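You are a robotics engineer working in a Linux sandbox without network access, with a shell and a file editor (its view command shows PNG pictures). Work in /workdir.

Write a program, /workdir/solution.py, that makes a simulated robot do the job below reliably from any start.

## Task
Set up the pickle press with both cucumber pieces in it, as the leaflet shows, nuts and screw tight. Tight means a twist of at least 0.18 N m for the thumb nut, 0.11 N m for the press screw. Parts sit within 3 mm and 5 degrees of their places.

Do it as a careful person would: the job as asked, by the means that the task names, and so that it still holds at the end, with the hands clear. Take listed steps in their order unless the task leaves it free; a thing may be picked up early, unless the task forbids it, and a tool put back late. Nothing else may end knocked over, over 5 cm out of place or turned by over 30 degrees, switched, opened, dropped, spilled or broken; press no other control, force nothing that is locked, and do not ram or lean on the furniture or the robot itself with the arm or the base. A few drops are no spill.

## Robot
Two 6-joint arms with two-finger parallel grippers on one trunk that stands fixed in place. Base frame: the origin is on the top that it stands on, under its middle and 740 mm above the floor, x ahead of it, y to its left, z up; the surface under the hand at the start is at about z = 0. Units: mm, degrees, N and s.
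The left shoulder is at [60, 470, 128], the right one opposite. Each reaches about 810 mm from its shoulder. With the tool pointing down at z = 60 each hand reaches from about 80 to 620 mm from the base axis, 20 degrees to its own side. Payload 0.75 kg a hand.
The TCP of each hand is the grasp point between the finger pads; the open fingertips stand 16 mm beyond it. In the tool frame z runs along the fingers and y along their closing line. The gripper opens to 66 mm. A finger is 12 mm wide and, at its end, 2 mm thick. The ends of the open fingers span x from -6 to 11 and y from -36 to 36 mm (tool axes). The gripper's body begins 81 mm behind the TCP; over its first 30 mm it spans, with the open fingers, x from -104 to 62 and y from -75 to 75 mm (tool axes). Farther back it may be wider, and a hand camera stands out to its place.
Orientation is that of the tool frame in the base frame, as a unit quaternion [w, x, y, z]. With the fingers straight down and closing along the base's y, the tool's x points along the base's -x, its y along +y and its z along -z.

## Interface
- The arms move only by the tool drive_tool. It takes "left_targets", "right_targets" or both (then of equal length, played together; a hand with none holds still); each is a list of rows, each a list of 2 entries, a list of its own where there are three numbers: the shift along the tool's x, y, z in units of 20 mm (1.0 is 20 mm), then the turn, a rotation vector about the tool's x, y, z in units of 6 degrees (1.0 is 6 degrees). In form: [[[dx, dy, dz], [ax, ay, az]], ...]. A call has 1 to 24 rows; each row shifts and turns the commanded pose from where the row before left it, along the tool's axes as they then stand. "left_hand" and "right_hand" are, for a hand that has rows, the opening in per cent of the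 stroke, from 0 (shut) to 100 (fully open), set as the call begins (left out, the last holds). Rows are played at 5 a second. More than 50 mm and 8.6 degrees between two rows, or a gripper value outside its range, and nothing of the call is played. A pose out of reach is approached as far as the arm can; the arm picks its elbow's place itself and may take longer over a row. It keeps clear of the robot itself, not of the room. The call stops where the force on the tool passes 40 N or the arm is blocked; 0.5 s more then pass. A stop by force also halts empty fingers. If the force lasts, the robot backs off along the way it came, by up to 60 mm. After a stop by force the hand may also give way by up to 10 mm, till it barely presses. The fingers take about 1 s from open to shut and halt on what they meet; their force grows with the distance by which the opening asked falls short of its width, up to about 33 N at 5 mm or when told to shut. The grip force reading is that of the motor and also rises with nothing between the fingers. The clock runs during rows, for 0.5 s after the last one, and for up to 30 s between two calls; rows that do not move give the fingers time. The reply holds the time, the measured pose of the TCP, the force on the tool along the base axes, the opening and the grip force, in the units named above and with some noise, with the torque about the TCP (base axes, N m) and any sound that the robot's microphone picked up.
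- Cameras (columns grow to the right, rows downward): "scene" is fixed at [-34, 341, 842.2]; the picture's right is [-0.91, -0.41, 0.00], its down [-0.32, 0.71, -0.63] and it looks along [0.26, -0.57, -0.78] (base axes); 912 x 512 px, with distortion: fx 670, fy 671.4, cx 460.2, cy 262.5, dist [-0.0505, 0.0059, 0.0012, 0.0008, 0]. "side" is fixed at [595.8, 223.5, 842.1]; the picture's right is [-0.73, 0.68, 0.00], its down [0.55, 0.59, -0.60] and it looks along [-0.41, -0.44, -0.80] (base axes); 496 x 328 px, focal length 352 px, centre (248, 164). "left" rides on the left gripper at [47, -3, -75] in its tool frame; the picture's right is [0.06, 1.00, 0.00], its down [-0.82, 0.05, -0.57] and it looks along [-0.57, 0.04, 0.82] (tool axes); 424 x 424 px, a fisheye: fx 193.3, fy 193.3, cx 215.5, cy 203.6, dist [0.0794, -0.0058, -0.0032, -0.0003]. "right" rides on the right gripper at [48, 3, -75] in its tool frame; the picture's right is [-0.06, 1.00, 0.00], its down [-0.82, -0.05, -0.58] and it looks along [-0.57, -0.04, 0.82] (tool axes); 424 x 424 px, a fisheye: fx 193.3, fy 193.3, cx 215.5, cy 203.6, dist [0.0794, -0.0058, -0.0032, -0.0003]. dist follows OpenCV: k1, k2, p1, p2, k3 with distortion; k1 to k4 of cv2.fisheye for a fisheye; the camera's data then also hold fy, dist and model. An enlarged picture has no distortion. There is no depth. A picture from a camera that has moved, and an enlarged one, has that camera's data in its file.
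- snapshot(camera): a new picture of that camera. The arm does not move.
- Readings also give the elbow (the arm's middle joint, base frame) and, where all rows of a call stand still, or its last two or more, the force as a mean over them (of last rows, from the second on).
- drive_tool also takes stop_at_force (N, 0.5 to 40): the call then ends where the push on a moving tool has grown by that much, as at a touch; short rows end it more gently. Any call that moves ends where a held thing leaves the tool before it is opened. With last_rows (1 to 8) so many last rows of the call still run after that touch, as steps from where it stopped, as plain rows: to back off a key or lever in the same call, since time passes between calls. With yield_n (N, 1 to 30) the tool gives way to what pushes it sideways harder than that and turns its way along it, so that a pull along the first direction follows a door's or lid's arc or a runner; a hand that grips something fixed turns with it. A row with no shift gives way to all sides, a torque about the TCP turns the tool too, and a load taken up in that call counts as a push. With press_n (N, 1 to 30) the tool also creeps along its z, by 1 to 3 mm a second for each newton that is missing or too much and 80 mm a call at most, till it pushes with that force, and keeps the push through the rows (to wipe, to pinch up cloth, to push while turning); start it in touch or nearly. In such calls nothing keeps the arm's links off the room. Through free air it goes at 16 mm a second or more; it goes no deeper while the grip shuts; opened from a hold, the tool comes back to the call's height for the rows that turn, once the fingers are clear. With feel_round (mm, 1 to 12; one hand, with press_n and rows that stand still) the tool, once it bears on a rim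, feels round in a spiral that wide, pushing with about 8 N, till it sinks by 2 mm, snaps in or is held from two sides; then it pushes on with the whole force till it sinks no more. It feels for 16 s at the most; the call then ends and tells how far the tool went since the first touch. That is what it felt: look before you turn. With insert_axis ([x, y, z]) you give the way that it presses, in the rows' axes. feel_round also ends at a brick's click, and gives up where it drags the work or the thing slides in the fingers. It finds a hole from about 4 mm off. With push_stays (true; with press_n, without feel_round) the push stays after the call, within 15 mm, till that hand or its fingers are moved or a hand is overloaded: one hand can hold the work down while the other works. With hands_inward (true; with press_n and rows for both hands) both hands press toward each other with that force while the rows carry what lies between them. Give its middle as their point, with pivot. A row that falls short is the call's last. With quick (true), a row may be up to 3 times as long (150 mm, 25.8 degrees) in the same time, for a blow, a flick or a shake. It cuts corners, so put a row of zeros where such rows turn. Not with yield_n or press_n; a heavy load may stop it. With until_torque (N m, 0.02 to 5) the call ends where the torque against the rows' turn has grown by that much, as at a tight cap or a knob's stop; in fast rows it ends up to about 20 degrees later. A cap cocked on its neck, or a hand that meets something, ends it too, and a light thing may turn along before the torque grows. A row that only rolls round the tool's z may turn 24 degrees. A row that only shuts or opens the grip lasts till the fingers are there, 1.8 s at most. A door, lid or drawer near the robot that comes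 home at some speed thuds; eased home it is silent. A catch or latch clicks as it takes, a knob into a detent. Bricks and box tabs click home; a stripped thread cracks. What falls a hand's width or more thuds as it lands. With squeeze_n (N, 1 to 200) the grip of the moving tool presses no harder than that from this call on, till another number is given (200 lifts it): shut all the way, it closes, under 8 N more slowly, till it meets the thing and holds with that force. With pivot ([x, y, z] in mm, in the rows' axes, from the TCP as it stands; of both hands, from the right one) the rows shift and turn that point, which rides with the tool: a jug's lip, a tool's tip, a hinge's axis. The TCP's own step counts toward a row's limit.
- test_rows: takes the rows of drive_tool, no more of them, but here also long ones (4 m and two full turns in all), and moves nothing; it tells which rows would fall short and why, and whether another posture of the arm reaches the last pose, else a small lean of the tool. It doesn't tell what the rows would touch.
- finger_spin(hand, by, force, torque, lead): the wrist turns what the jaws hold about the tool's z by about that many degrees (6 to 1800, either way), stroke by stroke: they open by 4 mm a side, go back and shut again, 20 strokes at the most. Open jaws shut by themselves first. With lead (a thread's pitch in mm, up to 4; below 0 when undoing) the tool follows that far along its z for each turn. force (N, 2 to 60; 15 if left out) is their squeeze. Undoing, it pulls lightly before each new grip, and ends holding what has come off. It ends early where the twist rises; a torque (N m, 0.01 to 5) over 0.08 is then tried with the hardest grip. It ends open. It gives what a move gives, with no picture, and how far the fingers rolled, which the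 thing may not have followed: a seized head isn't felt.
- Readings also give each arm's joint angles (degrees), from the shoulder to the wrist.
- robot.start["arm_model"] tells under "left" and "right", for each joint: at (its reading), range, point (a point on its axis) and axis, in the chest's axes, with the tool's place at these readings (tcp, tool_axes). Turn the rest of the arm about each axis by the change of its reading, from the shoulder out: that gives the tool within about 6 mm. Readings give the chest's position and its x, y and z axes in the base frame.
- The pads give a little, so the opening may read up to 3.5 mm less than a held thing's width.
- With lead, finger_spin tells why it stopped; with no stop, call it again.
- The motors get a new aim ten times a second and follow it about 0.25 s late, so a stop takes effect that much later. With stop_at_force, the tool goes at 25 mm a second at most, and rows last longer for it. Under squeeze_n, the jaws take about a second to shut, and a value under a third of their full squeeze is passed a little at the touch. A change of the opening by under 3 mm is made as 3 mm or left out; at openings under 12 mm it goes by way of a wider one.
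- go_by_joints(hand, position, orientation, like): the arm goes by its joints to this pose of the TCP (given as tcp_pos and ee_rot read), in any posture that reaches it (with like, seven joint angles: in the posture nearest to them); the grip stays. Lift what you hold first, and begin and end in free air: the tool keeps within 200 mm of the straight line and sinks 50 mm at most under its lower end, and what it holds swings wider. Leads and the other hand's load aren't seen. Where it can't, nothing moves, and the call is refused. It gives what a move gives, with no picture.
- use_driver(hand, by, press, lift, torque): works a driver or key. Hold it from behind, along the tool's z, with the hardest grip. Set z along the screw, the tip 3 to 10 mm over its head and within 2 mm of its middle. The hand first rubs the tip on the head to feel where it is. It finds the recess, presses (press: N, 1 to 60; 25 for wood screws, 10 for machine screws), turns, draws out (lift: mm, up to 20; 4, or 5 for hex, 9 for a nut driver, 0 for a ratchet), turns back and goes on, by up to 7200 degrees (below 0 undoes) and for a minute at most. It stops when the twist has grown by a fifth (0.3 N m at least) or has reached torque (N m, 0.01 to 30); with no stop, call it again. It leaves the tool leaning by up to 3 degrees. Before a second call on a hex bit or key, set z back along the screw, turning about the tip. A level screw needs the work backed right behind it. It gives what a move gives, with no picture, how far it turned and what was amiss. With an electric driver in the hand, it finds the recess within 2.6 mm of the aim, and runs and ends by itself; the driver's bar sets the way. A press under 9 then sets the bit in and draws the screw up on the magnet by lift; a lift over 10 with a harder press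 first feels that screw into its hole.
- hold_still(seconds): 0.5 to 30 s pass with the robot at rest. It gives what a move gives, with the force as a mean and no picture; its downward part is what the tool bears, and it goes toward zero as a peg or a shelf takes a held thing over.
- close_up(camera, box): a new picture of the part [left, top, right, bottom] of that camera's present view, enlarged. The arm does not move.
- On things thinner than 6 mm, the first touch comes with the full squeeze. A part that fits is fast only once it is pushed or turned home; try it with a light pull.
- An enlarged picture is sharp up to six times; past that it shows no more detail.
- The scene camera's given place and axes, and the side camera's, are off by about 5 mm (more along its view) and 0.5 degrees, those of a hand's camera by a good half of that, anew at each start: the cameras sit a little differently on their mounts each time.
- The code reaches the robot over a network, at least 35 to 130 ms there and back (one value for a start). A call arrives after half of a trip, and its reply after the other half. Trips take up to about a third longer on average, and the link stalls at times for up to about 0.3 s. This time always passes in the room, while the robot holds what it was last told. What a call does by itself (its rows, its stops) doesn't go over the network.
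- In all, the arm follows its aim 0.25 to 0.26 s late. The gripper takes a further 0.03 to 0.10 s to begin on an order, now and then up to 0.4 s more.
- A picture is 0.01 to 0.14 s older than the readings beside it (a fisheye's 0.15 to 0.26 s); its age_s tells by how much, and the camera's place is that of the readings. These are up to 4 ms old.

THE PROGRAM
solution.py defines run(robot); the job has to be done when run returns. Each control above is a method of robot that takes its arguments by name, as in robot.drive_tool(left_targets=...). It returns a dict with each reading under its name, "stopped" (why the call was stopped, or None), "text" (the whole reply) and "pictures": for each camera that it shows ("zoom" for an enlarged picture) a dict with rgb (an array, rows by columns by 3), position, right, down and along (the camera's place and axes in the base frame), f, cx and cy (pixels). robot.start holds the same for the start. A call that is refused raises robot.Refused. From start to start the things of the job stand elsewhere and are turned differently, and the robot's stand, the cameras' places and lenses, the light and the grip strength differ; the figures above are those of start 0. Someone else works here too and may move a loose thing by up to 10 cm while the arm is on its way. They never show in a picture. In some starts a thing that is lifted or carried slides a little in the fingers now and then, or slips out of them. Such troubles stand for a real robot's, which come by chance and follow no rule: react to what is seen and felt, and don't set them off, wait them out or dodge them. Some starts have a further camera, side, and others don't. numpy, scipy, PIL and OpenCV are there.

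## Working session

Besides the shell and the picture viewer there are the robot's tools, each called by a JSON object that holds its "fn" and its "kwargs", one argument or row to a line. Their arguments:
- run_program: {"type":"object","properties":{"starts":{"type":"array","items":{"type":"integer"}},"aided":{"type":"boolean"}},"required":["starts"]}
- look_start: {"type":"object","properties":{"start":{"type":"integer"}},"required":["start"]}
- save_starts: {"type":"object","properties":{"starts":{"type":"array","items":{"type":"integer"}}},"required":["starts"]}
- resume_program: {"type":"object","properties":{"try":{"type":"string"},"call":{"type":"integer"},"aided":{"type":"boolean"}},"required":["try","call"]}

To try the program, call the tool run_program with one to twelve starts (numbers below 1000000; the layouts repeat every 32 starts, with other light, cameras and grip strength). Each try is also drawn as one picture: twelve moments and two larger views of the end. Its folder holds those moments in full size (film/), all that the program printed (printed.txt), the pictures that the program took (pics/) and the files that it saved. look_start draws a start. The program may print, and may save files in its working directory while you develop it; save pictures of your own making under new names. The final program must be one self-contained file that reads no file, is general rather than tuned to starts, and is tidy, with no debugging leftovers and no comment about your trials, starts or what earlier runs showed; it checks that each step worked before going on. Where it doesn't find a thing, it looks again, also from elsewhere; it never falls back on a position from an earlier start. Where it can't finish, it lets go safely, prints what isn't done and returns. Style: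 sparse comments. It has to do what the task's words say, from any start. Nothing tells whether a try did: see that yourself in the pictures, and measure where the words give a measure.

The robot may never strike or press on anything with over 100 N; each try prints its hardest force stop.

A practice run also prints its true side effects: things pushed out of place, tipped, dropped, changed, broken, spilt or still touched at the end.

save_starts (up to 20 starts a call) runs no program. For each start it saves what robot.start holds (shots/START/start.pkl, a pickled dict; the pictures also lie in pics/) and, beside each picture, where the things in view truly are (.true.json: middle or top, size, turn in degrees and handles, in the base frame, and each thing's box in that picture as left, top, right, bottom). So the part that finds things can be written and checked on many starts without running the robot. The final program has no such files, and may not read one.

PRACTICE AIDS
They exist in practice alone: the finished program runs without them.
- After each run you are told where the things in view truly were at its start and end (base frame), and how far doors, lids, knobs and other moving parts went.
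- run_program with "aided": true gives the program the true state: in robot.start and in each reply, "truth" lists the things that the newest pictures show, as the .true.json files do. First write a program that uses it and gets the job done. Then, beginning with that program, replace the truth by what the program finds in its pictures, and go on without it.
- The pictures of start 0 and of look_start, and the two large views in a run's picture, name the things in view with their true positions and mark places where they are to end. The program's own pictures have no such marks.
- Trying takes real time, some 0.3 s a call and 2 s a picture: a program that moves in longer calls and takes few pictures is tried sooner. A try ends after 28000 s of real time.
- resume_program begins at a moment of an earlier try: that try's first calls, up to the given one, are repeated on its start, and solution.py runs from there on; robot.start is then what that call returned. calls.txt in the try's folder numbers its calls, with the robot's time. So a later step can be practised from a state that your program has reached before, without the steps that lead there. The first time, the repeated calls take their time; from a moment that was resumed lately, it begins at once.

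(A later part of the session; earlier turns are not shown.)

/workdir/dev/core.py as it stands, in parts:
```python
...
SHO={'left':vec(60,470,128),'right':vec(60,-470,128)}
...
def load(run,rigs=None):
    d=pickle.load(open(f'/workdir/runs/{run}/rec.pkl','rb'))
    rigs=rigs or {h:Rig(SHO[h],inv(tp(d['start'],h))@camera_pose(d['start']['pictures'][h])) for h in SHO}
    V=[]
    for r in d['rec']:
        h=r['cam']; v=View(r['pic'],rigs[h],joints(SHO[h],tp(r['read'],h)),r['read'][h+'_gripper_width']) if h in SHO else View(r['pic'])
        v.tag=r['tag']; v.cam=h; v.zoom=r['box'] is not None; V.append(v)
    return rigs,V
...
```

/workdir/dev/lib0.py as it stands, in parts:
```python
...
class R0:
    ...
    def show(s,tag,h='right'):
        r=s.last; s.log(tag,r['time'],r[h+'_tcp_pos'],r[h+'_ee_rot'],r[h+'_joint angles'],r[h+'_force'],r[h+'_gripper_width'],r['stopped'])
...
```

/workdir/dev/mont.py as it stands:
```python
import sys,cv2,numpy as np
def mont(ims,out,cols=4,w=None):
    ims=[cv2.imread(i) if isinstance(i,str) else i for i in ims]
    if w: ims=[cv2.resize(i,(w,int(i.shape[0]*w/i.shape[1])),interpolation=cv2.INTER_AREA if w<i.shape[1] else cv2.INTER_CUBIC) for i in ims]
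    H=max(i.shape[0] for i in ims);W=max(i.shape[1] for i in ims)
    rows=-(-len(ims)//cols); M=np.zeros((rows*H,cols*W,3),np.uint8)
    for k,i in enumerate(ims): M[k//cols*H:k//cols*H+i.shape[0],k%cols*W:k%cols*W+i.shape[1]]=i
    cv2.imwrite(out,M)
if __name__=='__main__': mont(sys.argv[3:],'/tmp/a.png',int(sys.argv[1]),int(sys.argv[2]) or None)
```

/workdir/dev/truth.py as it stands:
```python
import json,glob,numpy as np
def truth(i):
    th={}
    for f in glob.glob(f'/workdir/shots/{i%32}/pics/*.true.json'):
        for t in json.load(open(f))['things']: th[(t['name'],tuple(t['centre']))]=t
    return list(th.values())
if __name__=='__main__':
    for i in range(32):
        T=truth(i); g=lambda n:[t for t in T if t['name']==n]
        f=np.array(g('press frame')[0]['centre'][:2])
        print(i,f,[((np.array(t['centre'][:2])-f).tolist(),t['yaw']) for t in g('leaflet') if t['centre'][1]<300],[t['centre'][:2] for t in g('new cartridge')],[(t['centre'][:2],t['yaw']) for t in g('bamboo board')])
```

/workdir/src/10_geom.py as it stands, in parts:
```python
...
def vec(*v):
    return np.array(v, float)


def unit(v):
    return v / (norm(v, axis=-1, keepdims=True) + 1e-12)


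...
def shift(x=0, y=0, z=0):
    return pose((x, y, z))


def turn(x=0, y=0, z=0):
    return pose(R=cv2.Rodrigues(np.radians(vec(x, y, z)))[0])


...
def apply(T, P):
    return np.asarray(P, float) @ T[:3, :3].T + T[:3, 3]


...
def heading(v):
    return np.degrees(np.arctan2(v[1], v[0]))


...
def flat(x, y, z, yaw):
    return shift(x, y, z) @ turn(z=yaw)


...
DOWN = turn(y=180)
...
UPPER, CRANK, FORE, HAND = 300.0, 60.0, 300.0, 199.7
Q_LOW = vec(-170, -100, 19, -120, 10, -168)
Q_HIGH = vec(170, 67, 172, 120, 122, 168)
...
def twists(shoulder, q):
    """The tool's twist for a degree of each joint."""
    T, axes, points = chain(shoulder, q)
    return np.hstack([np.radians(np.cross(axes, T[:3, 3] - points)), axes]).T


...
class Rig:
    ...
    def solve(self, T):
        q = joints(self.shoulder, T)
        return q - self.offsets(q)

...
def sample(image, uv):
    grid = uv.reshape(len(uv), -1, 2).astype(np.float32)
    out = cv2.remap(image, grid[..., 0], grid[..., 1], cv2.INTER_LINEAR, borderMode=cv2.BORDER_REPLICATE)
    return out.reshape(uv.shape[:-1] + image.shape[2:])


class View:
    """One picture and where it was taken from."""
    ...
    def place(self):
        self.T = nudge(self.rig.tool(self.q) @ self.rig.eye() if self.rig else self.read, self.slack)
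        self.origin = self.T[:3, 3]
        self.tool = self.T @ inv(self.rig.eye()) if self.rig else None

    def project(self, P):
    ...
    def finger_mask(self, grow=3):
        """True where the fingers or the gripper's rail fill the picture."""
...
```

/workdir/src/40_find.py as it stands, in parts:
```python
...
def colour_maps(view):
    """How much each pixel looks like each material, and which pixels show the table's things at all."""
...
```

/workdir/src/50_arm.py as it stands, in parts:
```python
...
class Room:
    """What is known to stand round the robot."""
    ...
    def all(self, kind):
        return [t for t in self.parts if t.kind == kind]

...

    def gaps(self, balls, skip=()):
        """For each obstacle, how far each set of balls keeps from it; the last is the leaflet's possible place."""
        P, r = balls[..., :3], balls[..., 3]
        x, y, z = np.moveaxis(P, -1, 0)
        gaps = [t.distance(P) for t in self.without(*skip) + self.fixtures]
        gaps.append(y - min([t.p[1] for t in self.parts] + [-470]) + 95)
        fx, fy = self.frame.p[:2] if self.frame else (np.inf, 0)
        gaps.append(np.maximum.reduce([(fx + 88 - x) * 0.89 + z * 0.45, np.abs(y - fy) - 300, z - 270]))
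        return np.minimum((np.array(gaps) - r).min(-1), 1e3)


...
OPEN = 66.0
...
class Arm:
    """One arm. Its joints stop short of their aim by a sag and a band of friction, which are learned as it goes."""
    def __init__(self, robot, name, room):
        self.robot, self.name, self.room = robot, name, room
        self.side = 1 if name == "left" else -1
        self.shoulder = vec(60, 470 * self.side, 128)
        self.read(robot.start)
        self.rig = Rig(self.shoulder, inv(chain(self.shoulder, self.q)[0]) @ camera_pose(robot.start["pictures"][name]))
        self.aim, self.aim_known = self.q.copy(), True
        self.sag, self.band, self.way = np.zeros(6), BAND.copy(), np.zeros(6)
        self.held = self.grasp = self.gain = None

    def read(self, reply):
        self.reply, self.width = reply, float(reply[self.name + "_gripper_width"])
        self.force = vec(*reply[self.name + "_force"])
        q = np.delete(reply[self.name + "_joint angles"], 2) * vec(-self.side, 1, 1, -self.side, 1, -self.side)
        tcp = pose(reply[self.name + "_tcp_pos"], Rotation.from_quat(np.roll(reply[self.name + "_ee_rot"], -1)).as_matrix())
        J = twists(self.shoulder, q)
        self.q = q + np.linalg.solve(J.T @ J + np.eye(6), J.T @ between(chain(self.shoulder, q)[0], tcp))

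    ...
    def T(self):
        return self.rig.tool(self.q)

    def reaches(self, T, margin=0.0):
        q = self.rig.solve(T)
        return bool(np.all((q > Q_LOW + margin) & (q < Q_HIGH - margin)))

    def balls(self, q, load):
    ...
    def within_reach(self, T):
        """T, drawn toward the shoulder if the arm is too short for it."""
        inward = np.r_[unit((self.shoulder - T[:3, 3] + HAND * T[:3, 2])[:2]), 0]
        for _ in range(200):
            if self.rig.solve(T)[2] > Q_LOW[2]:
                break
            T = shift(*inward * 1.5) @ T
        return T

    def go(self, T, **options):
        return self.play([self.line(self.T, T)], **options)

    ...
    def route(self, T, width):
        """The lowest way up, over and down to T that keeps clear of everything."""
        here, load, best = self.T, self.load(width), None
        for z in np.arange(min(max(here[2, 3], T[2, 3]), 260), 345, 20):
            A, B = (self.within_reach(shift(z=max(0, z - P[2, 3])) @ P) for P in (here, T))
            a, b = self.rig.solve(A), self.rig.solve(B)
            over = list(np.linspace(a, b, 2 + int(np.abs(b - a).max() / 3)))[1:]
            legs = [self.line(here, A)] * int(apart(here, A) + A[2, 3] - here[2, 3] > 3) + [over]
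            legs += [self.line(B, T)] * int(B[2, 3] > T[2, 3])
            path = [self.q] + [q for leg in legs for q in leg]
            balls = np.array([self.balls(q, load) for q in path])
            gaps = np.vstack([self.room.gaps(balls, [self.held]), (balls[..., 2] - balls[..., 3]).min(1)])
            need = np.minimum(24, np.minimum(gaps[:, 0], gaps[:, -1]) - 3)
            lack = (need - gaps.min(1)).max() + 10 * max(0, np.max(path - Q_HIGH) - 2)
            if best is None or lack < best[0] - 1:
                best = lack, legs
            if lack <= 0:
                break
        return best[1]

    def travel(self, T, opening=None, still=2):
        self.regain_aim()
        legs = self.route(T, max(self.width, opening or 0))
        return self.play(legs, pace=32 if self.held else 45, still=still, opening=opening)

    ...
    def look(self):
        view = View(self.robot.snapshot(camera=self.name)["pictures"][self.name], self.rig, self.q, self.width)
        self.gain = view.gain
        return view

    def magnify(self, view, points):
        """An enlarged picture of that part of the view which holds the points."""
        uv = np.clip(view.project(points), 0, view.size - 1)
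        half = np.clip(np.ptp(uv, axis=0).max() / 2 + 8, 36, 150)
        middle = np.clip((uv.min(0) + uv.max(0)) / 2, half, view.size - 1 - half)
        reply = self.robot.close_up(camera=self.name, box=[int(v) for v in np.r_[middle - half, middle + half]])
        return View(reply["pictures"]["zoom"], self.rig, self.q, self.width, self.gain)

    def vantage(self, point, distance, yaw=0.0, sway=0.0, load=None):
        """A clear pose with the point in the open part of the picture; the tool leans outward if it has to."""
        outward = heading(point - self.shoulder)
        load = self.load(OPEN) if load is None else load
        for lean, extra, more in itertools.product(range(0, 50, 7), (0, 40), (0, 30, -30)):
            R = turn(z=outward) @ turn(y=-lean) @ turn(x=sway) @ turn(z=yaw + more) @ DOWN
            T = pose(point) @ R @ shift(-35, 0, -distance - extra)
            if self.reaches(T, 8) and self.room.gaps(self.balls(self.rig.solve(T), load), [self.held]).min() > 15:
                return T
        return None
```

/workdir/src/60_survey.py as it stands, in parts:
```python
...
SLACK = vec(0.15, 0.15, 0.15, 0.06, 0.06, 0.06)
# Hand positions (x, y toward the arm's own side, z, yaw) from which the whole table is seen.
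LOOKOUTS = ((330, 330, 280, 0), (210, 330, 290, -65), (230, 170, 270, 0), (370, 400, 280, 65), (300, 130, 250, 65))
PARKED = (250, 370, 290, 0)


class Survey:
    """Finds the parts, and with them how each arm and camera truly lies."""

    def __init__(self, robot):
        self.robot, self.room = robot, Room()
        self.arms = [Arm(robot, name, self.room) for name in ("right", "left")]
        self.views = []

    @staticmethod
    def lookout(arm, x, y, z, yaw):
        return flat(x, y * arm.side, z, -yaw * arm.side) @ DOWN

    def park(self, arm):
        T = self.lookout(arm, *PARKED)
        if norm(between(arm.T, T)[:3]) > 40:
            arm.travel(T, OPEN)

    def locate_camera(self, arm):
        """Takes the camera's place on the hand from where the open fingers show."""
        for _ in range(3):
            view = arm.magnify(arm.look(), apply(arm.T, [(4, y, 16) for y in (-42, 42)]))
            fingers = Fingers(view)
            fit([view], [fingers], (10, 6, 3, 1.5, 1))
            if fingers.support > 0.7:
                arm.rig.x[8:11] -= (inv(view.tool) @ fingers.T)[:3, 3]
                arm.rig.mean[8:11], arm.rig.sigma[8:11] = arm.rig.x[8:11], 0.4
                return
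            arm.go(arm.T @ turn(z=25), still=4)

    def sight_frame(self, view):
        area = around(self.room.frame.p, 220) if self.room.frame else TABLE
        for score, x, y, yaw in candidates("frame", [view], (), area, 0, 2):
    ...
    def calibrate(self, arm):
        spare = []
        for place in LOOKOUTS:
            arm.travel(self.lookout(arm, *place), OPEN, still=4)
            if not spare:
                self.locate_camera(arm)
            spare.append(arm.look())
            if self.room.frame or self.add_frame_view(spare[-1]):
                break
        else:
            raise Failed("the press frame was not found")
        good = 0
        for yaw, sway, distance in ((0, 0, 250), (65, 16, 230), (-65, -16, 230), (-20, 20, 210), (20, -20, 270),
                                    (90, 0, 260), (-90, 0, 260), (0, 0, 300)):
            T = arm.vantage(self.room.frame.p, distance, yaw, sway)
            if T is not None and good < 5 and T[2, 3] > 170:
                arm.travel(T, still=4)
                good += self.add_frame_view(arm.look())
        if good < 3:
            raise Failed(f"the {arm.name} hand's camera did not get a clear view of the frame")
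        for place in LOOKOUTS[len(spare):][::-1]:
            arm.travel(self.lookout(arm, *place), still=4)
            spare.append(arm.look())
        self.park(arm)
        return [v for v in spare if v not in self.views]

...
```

```bash
cd /workdir && cat > /tmp/t.py <<'E'
import numpy as np,sys
np.set_printoptions(precision=2,suppress=True,linewidth=200)
for l in open(sys.argv[1]+'/friction.txt'):
    w=l.split(); v=np.array(w[3:],float); q0,des,aim,q,way=v[:30].reshape(5,6)
    print(w[0][0],w[1],q.round(0),'lag',aim-q,'way',way.astype(int),v[30:])
E
python3 /tmp/t.py runs/010_start35; python3 /tmp/t.py runs/010_start43 | head -12
```

```text
r 1 [ 27. -27. 104.   0. 103.  27.] lag [ 0.3  -0.17  0.22 -0.35 -0.36  0.17] way [-1 -1  1 -1 -1 -1] [3.5 2.8 3.4]
l 1 [-26. -27. 104.  -1. 102. -26.] lag [-1.31 -0.18  0.1   0.81 -0.16 -1.18] way [ 1 -1  1  1 -1  1] [ 2.6 -2.1  3. ]
r 1 [ 27. -10.  92.   0.  98.  28.] lag [ 0.74  1.34 -1.37 -0.44  0.09  0.56] way [ 1  1 -1 -1 -1  1] [-3.3 -2.3 -3.4]
r 1 [56. 25. 51.  2. 98.  0.] lag [-0.07 -1.48 -0.    0.08 -0.01 -0.11] way [ 1 -1  1  1 -1 -1] [4.8 8.6 3.9]
r 1 [ 44.  36.  36.  19. 109. -71.] lag [-0.08 -1.67  0.   -0.05 -0.02 -0.22] way [-1 -1  1 -1 -1 -1] [8.1 9.  3.9]
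r 1 [ 64.  36.  37. -15. 109.  68.] lag [ 0.07 -2.06  0.88  0.2  -0.67  0.36] way [ 1 -1  1 -1 -1  1] [-0.7 -1.3 -3.5]
r 1 [ 37.  46.  28.  23. 110.   8.] lag [-0.07 -1.33  1.13 -0.13 -0.62 -0.04] way [-1  1  1 -1 -1 -1] [5.9 4.9 2.4]
r 1 [ 75.  31.  40. -21. 106.  -7.] lag [-0.23 -1.75  0.14  0.41 -0.22 -0.39] way [ 1 -1  1 -1 -1 -1] [2.7 6.4 2.3]
r 1 [ 54.  11.  70.   3.  97. -12.] lag [-0.33 -1.33  0.54  0.4  -0.28 -0.21] way [-1 -1  1  1 -1 -1] [3.3 3.8 2.2]
r 1 [ 12.  -8.  89.   3.  99. -55.] lag [ 0.8  -1.02  0.08 -0.61  0.04  0.74] way [-1 -1  1 -1  1 -1] [5.8 1.4 2.8]
r 1 [62. -3. 85.  1. 96. 60.] lag [-0.14  0.89 -0.71  0.31  0.06 -0.15] way [ 1  1 -1 -1 -1  1] [-1.9 -3.6 -2.5]
r 1 [ 43. -25. 105.   3. 103. 106.] lag [-0.31 -4.38 -0.24 -0.16  0.4   0.35] way [-1 -1  1  1  1  1] [11.4 12.9  3.9]
r 1 [ 30. -24. 103.   1. 102.  27.] lag [-2.23 -5.29 -0.55  0.81  0.19 -1.4 ] way [-1 -1 -1 -1 -1 -1] [ 0.4  0.6 -2.3]
l 1 [-28.  -9.  91.  -0.  99. -29.] lag [-0.95  0.93 -1.    0.97  0.02 -0.74] way [-1  1 -1  1 -1 -1] [-3.4  2.1 -3.5]
l 1 [-63.  29.  48.   1.  83.   0.] lag [-0.49 -1.43  0.09  0.46 -0.53 -0.22] way [-1 -1  1  1 -1  1] [ 4.7 -9.3  3.8]
l 1 [-74.  43.  28.  23.  97. -74.] lag [-0.2  -2.27  1.13  0.24 -0.9  -0.5 ] way [-1 -1  1 -1 -1 -1] [ 2.1 -6.7  1.1]
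l 1 [-54.  35.  42. -13.  90. 101.] lag [ 0.   -1.68  0.13 -0.12 -0.38  0.23] way [ 1 -1  1 -1 -1  1] [ 6.3 -9.   3.7]
l 1 [-81.  37.  47.  30.  81.  -3.] lag [-0.12 -1.52 -0.19  0.19 -0.34 -0.09] way [-1 -1  1  1 -1 -1] [  2.2 -11.    1.6]
l 1 [-44.  37.  37. -21.  92.  -4.] lag [-0.16 -1.73  0.21  0.43 -0.52 -0.23] way [ 1 -1  1 -1 -1 -1] [ 4.  -4.3  1.6]
l 1 [-57.  10.  72.   5.  96.   9.] lag [-0.94 -1.02  0.18  0.58 -0.16 -0.54] way [-1 -1  1  1  1  1] [ 3.8 -5.6  4.3]
l 1 [-14.  -7.  89.   4.  96.  51.] lag [-1.34 -1.48  0.71  1.04 -0.2  -1.27] way [ 1 -1  1 -1 -1  1] [ 5.3 -2.1  2.4]
l 1 [-64.  -4.  86.   6.  95. -64.] lag [-0.42  1.26 -0.87  0.38 -0.08 -0.58] way [-1  1 -1  1 -1 -1] [-2.4  5.2 -2.9]
l 1 [ -44.  -29.  106.    4.  101. -109.] lag [-1.13  0.04 -0.24  0.84  0.54 -1.44] way [ 1 -1  1 -1  1 -1] [ 2.7 -4.   1.8]
l 1 [-30. -26. 104.   5. 100. -30.] lag [-1.52  0.94 -1.03  1.06  0.16 -1.14] way [ 1  1 -1  1 -1  1] [-3.8  1.7 -3.9]
r 1 [ 28. -26. 104.  -0. 103.  28.] lag [-0.37 -0.52 -0.02  0.43  0.4  -0.24] way [ 1 -1  1  1  1  1] [3.6 0.8 2.7]
l 1 [-28. -26. 104.   0. 102. -28.] lag [ 0.06 -0.89  0.29 -0.31  0.67  0.06] way [-1 -1  1 -1  1 -1] [ 3.6 -1.9  3.2]
r 1 [27. -9. 91. -0. 98. 27.] lag [-0.49  0.26 -0.5   0.59 -0.04 -0.32] way [-1  1 -1  1 -1 -1] [-3.2 -1.9 -2.3]
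r 1 [ 43.  30.  43.  -4. 109.  -0.] lag [-0.26 -2.7   1.36  0.5  -0.95 -0.24] way [ 1 -1  1 -1 -1 -1] [7.  7.  4.2]
r 1 [ 32.  25.  56.  12. 103. -74.] lag [-0.24 -2.04  0.63  0.61 -0.38 -0.17] way [-1 -1  1 -1 -1 -1] [4.8 2.7 1.7]
r 1 [ 53.  26.  54. -19. 104.  71.] lag [-0.24 -2.    0.8   0.52 -0.67 -0.09] way [ 1 -1  1 -1 -1  1] [4.4 6.8 2.3]
r 1 [ 25.  34.  49.  16. 104.   4.] lag [-0.13 -2.67  1.58  0.21 -1.02 -0.61] way [-1 -1  1 -1 -1 -1] [9.4 4.8 3.1]
r 1 [ 65.  23.  56. -25. 103.  -4.] lag [-0.16 -2.39  0.76  0.38 -0.49 -0.21] way [ 1 -1  1 -1 -1 -1] [4.1 7.9 3.2]
r 1 [ 55.  11.  71.  -4.  99. -12.] lag [-0.56 -1.64  0.14  1.1  -0.19 -0.64] way [-1 -1  1  1 -1 -1] [3.8 6.4 3. ]
r 1 [ 13.  -7.  88.  -3. 101. -54.] lag [-0.78 -1.42  0.58  0.45 -0.04 -0.9 ] way [-1 -1  1  1  1 -1] [4.8 1.6 2.6]
r 1 [60. -2. 85. -4. 99. 58.] lag [-0.34 -0.1  -0.32  0.79 -0.19 -0.1 ] way [ 1  1 -1 -1 -1  1] [-1.8 -3.1 -2.1]
r 1 [ 43. -29. 105.  -3. 105. 106.] lag [-0.68 -0.77  0.44  0.66  0.32  0.04] way [-1 -1  1  1  1  1] [1.7 3.  2.6]
```

```bash
cd /workdir && cat >> dev/core.py <<'E'
def tape(run):
    out=[]
    with open(f'/workdir/runs/{run}/tape.pkl','rb') as f:
        while True:
            try: out.append(pickle.load(f))
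            except EOFError: return out
E
cat > /tmp/t.py <<'E'
import sys; sys.path.insert(0,'/workdir/dev')
from core import *
for run in ('010_start35','010_start43'):
    Tp=tape(run); D=[t for t in Tp if t[0]=='drive_tool']
    L=[l.split() for l in open(f'runs/{run}/friction.txt')]
    print(len(D),len(L),[len(list(t[1].values())[0]) for t in D])
    if run[-2:]=='35': print(D[11][2]['text'])
    for w in L:
        h=w[0]; v=np.array(w[3:],float); q0,des,aim,q,way=v[:30].reshape(5,6)
        r=[t[2] for t in D if np.allclose(t[2][h+'_force'],v[30:])][0]
        F=np.array(r.get(h+'_mean force',r[h+'_force'])); M=np.array(r[h+'_ft_torque'])
        J=twists(SHO[h],q); tau=np.degrees(J[:3].T@F)/1000+J[3:].T@M
        if h=='right' and run[-2:]=='43' or run[-2:]=='35': print(h[0],'lag',aim-q,'tau',tau,'way',way.astype(int))
E
python3 /tmp/t.py
```

```text
25 24 [7, 10, 7, 14, 17, 22, 16, 16, 10, 13, 17, 13, 11, 7, 15, 16, 24, 4, 19, 16, 11, 13, 17, 13, 11]
time: 43.5
left_tcp_pos: [248.4, 375.5, 291.1]
left_ee_rot: [0.005, 0.001, 1.0, -0.009]
left_force: [-0.3, 0.1, -0.4]
left_mean force: [0.67, -0.3, 0.27]
left_ft_torque: [0.02, 0.03, -0.04]
left_gripper_width: 65.9
left_finger_force: 0.2
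left_joint angles: [26.0, -27.3, 0.0, 104.1, 0.7, 102.3, 26.1]
left_elbow: [-16.2, 507.0, 421.9]
right_tcp_pos: [208.6, -318.1, 277.7]
right_ee_rot: [-0.033, 0.519, 0.854, -0.02]
right_force: [11.4, 12.9, 3.9]
right_mean force: [10.22, 11.88, 4.25]
right_ft_torque: [-0.02, 0.0, -0.03]
right_gripper_width: 65.9
right_finger_force: 0.1
right_joint angles: [42.8, -24.8, 0.0, 104.9, 3.1, 103.1, 106.0]
right_elbow: [7.0, -518.9, 424.8]
right joints allow a turn about the tool's z of: [60.0, -280.0]
the right upper arm leant on something, up to 40 N
chest position: [0.1, 0.0, 127.9]
chest axes: [[1.0, 0.0, -0.0003], [0.0, 1.0, -0.0005], [0.0003, 0.0005, 1.0]]
hardest press of base, trunk or arm so far: 39 N
r lag [ 0.3  -0.17  0.22 -0.35 -0.36  0.17] tau [-0.02  0.01 -1.15 -0.01 -0.52  0.03] way [-1 -1  1 -1 -1 -1]
l lag [-1.31 -0.18  0.1   0.81 -0.16 -1.18] tau [-0.1   0.05 -1.11 -0.06 -0.48  0.02] way [ 1 -1  1  1 -1  1]
r lag [ 0.74  1.34 -1.37 -0.44  0.09  0.56] tau [ 0.04  0.27  1.38  0.03  0.84 -0.03] way [ 1  1 -1 -1 -1  1]
r lag [-0.07 -1.48 -0.    0.08 -0.01 -0.11] tau [ 0.08 -0.7  -2.17  0.01 -1.71 -0.01] way [ 1 -1  1  1 -1 -1]
r lag [-0.08 -1.67  0.   -0.05 -0.02 -0.22] tau [-0.76 -0.8  -2.27  0.02 -2.23  0.01] way [-1 -1  1 -1 -1 -1]
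r lag [ 0.07 -2.06  0.88  0.2  -0.67  0.36] tau [ 0.02  0.89  0.28  0.14 -0.35 -0.02] way [ 1 -1  1 -1 -1  1]
r lag [-0.07 -1.33  1.13 -0.13 -0.62 -0.04] tau [-0.55 -0.69 -1.26  0.05 -1.26  0.01] way [-1  1  1 -1 -1 -1]
r lag [-0.23 -1.75  0.14  0.41 -0.22 -0.39] tau [ 0.43 -0.32 -1.72 -0.03 -1.85 -0.02] way [ 1 -1  1 -1 -1 -1]
r lag [-0.33 -1.33  0.54  0.4  -0.28 -0.21] tau [ 0.08 -0.25 -1.79  0.04 -1.33 -0.  ] way [-1 -1  1  1 -1 -1]
r lag [ 0.8  -1.02  0.08 -0.61  0.04  0.74] tau [ 0.03 -0.12 -1.66  0.08 -1.    0.05] way [-1 -1  1 -1  1 -1]
r lag [-0.14  0.89 -0.71  0.31  0.06 -0.15] tau [-0.01  0.42  1.68 -0.    0.97 -0.03] way [ 1  1 -1 -1 -1  1]
r lag [-0.31 -4.38 -0.24 -0.16  0.4   0.35] tau [ 0.18  1.44 -3.49  0.34 -3.05  0.03] way [-1 -1  1  1  1  1]
r lag [-2.23 -5.29 -0.55  0.81  0.19 -1.4 ] tau [ 0.12  0.69  0.72  0.12  0.08 -0.02] way [-1 -1 -1 -1 -1 -1]
l lag [-0.95  0.93 -1.    0.97  0.02 -0.74] tau [0.14 0.37 1.62 0.07 0.96 0.02] way [-1  1 -1  1 -1 -1]
l lag [-0.49 -1.43  0.09  0.46 -0.53 -0.22] tau [ 0.07 -0.8  -2.43  0.07 -2.   -0.  ] way [-1 -1  1  1 -1  1]
l lag [-0.2  -2.27  1.13  0.24 -0.9  -0.5 ] tau [-0.91 -0.87 -1.94 -0.04 -2.22 -0.01] way [-1 -1  1 -1 -1 -1]
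l lag [ 0.   -1.68  0.13 -0.12 -0.38  0.23] tau [ 0.34 -0.84 -2.51 -0.1  -2.28 -0.  ] way [ 1 -1  1 -1 -1  1]
l lag [-0.12 -1.52 -0.19  0.19 -0.34 -0.09] tau [-1.23 -0.44 -2.34  0.05 -2.33  0.01] way [-1 -1  1  1 -1 -1]
l lag [-0.16 -1.73  0.21  0.43 -0.52 -0.23] tau [ 0.54 -0.39 -1.56  0.04 -1.72 -0.  ] way [ 1 -1  1 -1 -1 -1]
l lag [-0.94 -1.02  0.18  0.58 -0.16 -0.54] tau [-0.15 -0.12 -1.81 -0.03 -1.28 -0.02] way [-1 -1  1  1  1  1]
l lag [-1.34 -1.48  0.71  1.04 -0.2  -1.27] tau [-0.08 -0.   -1.69  0.05 -1.25 -0.04] way [ 1 -1  1 -1 -1  1]
l lag [-0.42  1.26 -0.87  0.38 -0.08 -0.58] tau [ 0.18  0.39  1.8  -0.04  1.15  0.02] way [-1  1 -1  1 -1 -1]
l lag [-1.13  0.04 -0.24  0.84  0.54 -1.44] tau [-0.14 -0.06 -1.38  0.   -0.92  0.  ] way [ 1 -1  1 -1  1 -1]
l lag [-1.52  0.94 -1.03  1.06  0.16 -1.14] tau [ 0.05  0.3   1.6  -0.06  0.76 -0.02] way [ 1  1 -1  1 -1  1]
27 25 [6, 7, 7, 12, 16, 24, 1, 16, 16, 9, 13, 17, 13, 11, 7, 17, 14, 24, 1, 17, 16, 17, 19, 13, 17, 13, 12]
r lag [-0.37 -0.52 -0.02  0.43  0.4  -0.24] tau [-0.02 -0.03 -1.27  0.03 -0.89  0.  ] way [ 1 -1  1  1  1  1]
r lag [-0.49  0.26 -0.5   0.59 -0.04 -0.32] tau [0.18 0.43 1.57 0.06 0.94 0.01] way [-1  1 -1  1 -1 -1]
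r lag [-0.26 -2.7   1.36  0.5  -0.95 -0.24] tau [ 0.06 -0.61 -2.12 -0.02 -1.86  0.01] way [ 1 -1  1 -1 -1 -1]
r lag [-0.24 -2.04  0.63  0.61 -0.38 -0.17] tau [-0.22 -0.29 -1.79  0.14 -1.47 -0.02] way [-1 -1  1 -1 -1 -1]
r lag [-0.24 -2.    0.8   0.52 -0.67 -0.09] tau [ 0.37 -0.53 -1.76 -0.18 -1.29  0.  ] way [ 1 -1  1 -1 -1  1]
r lag [-0.13 -2.67  1.58  0.21 -1.02 -0.61] tau [-0.38 -0.55 -2.16  0.17 -1.82  0.01] way [-1 -1  1 -1 -1 -1]
r lag [-0.16 -2.39  0.76  0.38 -0.49 -0.21] tau [ 0.6  -0.41 -2.   -0.12 -1.6  -0.02] way [ 1 -1  1 -1 -1 -1]
r lag [-0.56 -1.64  0.14  1.1  -0.19 -0.64] tau [ 0.07 -0.28 -1.88 -0.08 -1.26  0.03] way [-1 -1  1  1 -1 -1]
r lag [-0.78 -1.42  0.58  0.45 -0.04 -0.9 ] tau [ 0.04 -0.12 -1.54 -0.07 -0.87 -0.  ] way [-1 -1  1  1  1 -1]
r lag [-0.34 -0.1  -0.32  0.79 -0.19 -0.1 ] tau [-0.07  0.28  1.41  0.05  0.96 -0.02] way [ 1  1 -1 -1 -1  1]
r lag [-0.68 -0.77  0.44  0.66  0.32  0.04] tau [ 0.13 -0.02 -1.21  0.09 -0.79 -0.01] way [-1 -1  1  1  1  1]
r lag [-0.5   0.31 -0.33  0.36 -0.29 -0.64] tau [-0.02  0.16  1.34  0.09  0.67  0.05] way [-1  1 -1 -1 -1 -1]
```

```bash
cd /workdir
python3 - <<'E'
p='/workdir/src/50_arm.py'; s=open(p).read()
s=s.replace('''    def gaps(self, balls, skip=()):''','''    def edge(self):
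        """The room is known to be free only a little beyond the parts and the right arm's mount."""
        return min([t.p[1] for t in self.parts] + [-470]) - 92

    def gaps(self, balls, skip=()):''')
s=s.replace("gaps.append(y - min([t.p[1] for t in self.parts] + [-470]) + 95)","gaps.append(y - self.edge())")
s=s.replace("self.aim, self.aim_known = self.q.copy(), True\n        self.sag","self.aim, self.aim_known = self.q.copy(), False\n        self.sag")
s=s.replace('''        return bool(np.all((q > Q_LOW + margin) & (q < Q_HIGH - margin)))
''','''        return bool(np.all((q > Q_LOW + margin) & (q < Q_HIGH - margin))) and self.elbow_room(q) > 0

    def elbow_room(self, q):
        """How far the top of the upper arm, which swings back for near poses, keeps from the room's edge."""
        return self.shoulder[1] + UPPER * np.sin(np.radians(q[1])) * np.sin(np.radians(q[0])) - 32 - self.room.edge()
''')
s=s.replace('''        """T, drawn toward the shoulder if the arm is too short for it."""
        inward = np.r_[unit((self.shoulder - T[:3, 3] + HAND * T[:3, 2])[:2]), 0]
        for _ in range(200):
            if self.rig.solve(T)[2] > Q_LOW[2]:
                break
            T = shift(*inward * 1.5) @ T
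        return T
''','''        """T, moved toward the shoulder or away from it as far as the arm needs."""
        inward = np.r_[unit((self.shoulder - T[:3, 3] + HAND * T[:3, 2])[:2]), 0]
        for _ in range(200):
            q = self.rig.solve(T)
            if q[2] > Q_LOW[2] and self.elbow_room(q) > 0:
                break
            T = shift(*inward * (1.5 if q[2] <= Q_LOW[2] else -3)) @ T
        return T
''')
s=s.replace('''            lack = (need - gaps.min(1)).max() + 10 * max(0, np.max(path - Q_HIGH) - 2)
''','''            lack = max((need - gaps.min(1)).max(), 10 * np.max(path[1:] - Q_HIGH), -5 - min(map(self.elbow_room, path)))
''')
s=s.replace('''    def vantage(self, point, distance, yaw=0.0, sway=0.0, load=None):
        """A clear pose with the point in the open part of the picture; the tool leans outward if it has to."""
        outward = heading(point - self.shoulder)
        load = self.load(OPEN) if load is None else load
        for lean, extra, more in itertools.product(range(0, 50, 7), (0, 40), (0, 30, -30)):''','''    def vantage(self, point, distance, yaw=0.0, sway=0.0):
        """A clear pose with the point in the open part of the picture; the tool leans if it has to."""
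        outward, load = heading(point - self.shoulder), self.load(OPEN)
        for lean, extra, more in itertools.product(sorted(range(-35, 50, 7), key=abs), (0, 40), (0, 30, -30)):''')
open(p,'w').write(s)
p='/workdir/src/60_survey.py'; s=open(p).read()
s=s.replace('''# Hand positions (x, y toward the arm's own side, z, yaw) from which the whole table is seen.
LOOKOUTS = ((330, 330, 280, 0), (210, 330, 290, -65), (230, 170, 270, 0), (370, 400, 280, 65), (300, 130, 250, 65))
PARKED = (250, 370, 290, 0)
''','''# Places to look at (x, y toward the arm's own side, the hand's turn) so that the whole table is seen.
LOOKOUTS = ((310, 300, -30), (370, 430, 50), (180, 290, 0), (150, 140, -30), (330, 130, 20))
''')
s=s.replace('''    @staticmethod
    def lookout(arm, x, y, z, yaw):
        return flat(x, y * arm.side, z, -yaw * arm.side) @ DOWN

    def park(self, arm):
        T = self.lookout(arm, *PARKED)
''','''    @staticmethod
    def lookout(arm, x, y, yaw):
        arm.travel(arm.vantage(vec(x, y * arm.side, 0), 270, -yaw * arm.side), OPEN, still=4)
        return arm.look()

    @staticmethod
    def park(arm):
        T = shift(300, 390 * arm.side, 290) @ DOWN
''')
s=s.replace('''        for place in LOOKOUTS:
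            arm.travel(self.lookout(arm, *place), OPEN, still=4)
            if not spare:
                self.locate_camera(arm)
            spare.append(arm.look())
''','''        for place in LOOKOUTS:
            spare.append(self.lookout(arm, *place))
            if len(spare) == 1:
                self.locate_camera(arm, spare[0])
''')
s=s.replace('''        for place in LOOKOUTS[len(spare):][::-1]:
            arm.travel(self.lookout(arm, *place), still=4)
            spare.append(arm.look())
''','''        spare += [self.lookout(arm, *place) for place in LOOKOUTS[len(spare):][::-1]]
''')
s=s.replace('''    def locate_camera(self, arm):
        """Takes the camera's place on the hand from where the open fingers show."""
        for _ in range(3):
            view = arm.magnify(arm.look(), apply(arm.T, [(4, y, 16) for y in (-42, 42)]))''','''    @staticmethod
    def locate_camera(arm, wide):
        """Takes the camera's place on the hand from where the open fingers show."""
        for _ in range(3):
            view = arm.magnify(wide, apply(wide.tool, [(4, y, 16) for y in (-42, 42)]))''')
s=s.replace('''                arm.rig.mean[8:11], arm.rig.sigma[8:11] = arm.rig.x[8:11], 0.4
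                return
            arm.go(arm.T @ turn(z=25), still=4)
''','''                arm.rig.mean[8:11], arm.rig.sigma[8:11] = arm.rig.x[8:11], 0.4
                break
            arm.go(arm.T @ turn(z=25), still=4)
        wide.place()
        wide.mask = wide.finger_mask()
''')
open(p,'w').write(s)
E
cat >> dev/core.py <<'E'
def views_of(run,X=None):
    """all hand views of a run, rebuilt from its tape"""
    Tp=tape(run); dec=lambda p:dict(p,rgb=cv2.imdecode(p['rgb'],1))
    class R: start=dict(Tp[0][2],pictures={c:dec(p) for c,p in Tp[0][2]['pictures'].items()})
    arms={h:Arm(R,h,Room()) for h in SHO}; V=[]
    if X is None:
        try: X=pickle.load(open(f'/workdir/runs/{run}/rigs.pkl','rb'))
        except FileNotFoundError: X={}
    for h in X: arms[h].rig.x=np.array(X[h])
    for n,(name,k,r) in enumerate(Tp[1:],1):
        if 'right_tcp_pos' in r:
            for h in arms:
                if h+'_targets' in k or k.get('hand')==h: arms[h].read(r)
        if name in('snapshot','close_up') and 'pictures' in r:
            h=k['camera']; p=dec(list(r['pictures'].values())[0]); a=arms.get(h)
            v=View(p,a.rig,a.q,a.width,a.gain if name=='close_up' else None) if a else View(p)
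            if a: a.gain=v.gain
            v.n,v.cam,v.zoom=n,h,name=='close_up'; V.append(v)
    return arms,V
E
cat > /tmp/t.py <<'E'
import sys; sys.path.insert(0,'/workdir/dev')
from core import *
ims=[]
for run,X,c in (('010_start35',{'left':[ 1.86,-0.31,0.16,-5.03,1.49,1.74,-0.17,0.14,-3.01,0.58,6.01,-0.03,-0.09,0.05]},(441,217)),('010_start43',{'left':[-1.65,0.97,-0.52,6.59,-0.51,-0.4,-0.12,0.15,-0.5,-0.3,-2.49,-0.24,0.28,-0.01]},(427,88))):
    arms,V=views_of(run,X); V=[v for v in V if v.cam=='left' and not v.zoom]
    x,y=np.meshgrid(np.arange(c[0]-100,c[0]+100,1.),np.arange(c[1]-100,c[1]+100,1.),indexing='ij'); cells=np.dstack([x,y,0*x+48.5])
    for v in V[1:9]: ims.append(np.clip(sample(v.rgb,v.project(cells)),0,255).astype(np.uint8)[...,::-1])
    for v in V[1:9]: ims.append(np.dstack([sample(colour_maps(v)['bead'],v.project(cells))*255]*3).astype(np.uint8))
mont(ims,'/tmp/a.png',8)
E
python3 /tmp/t.py
```

```text
(no output)
```

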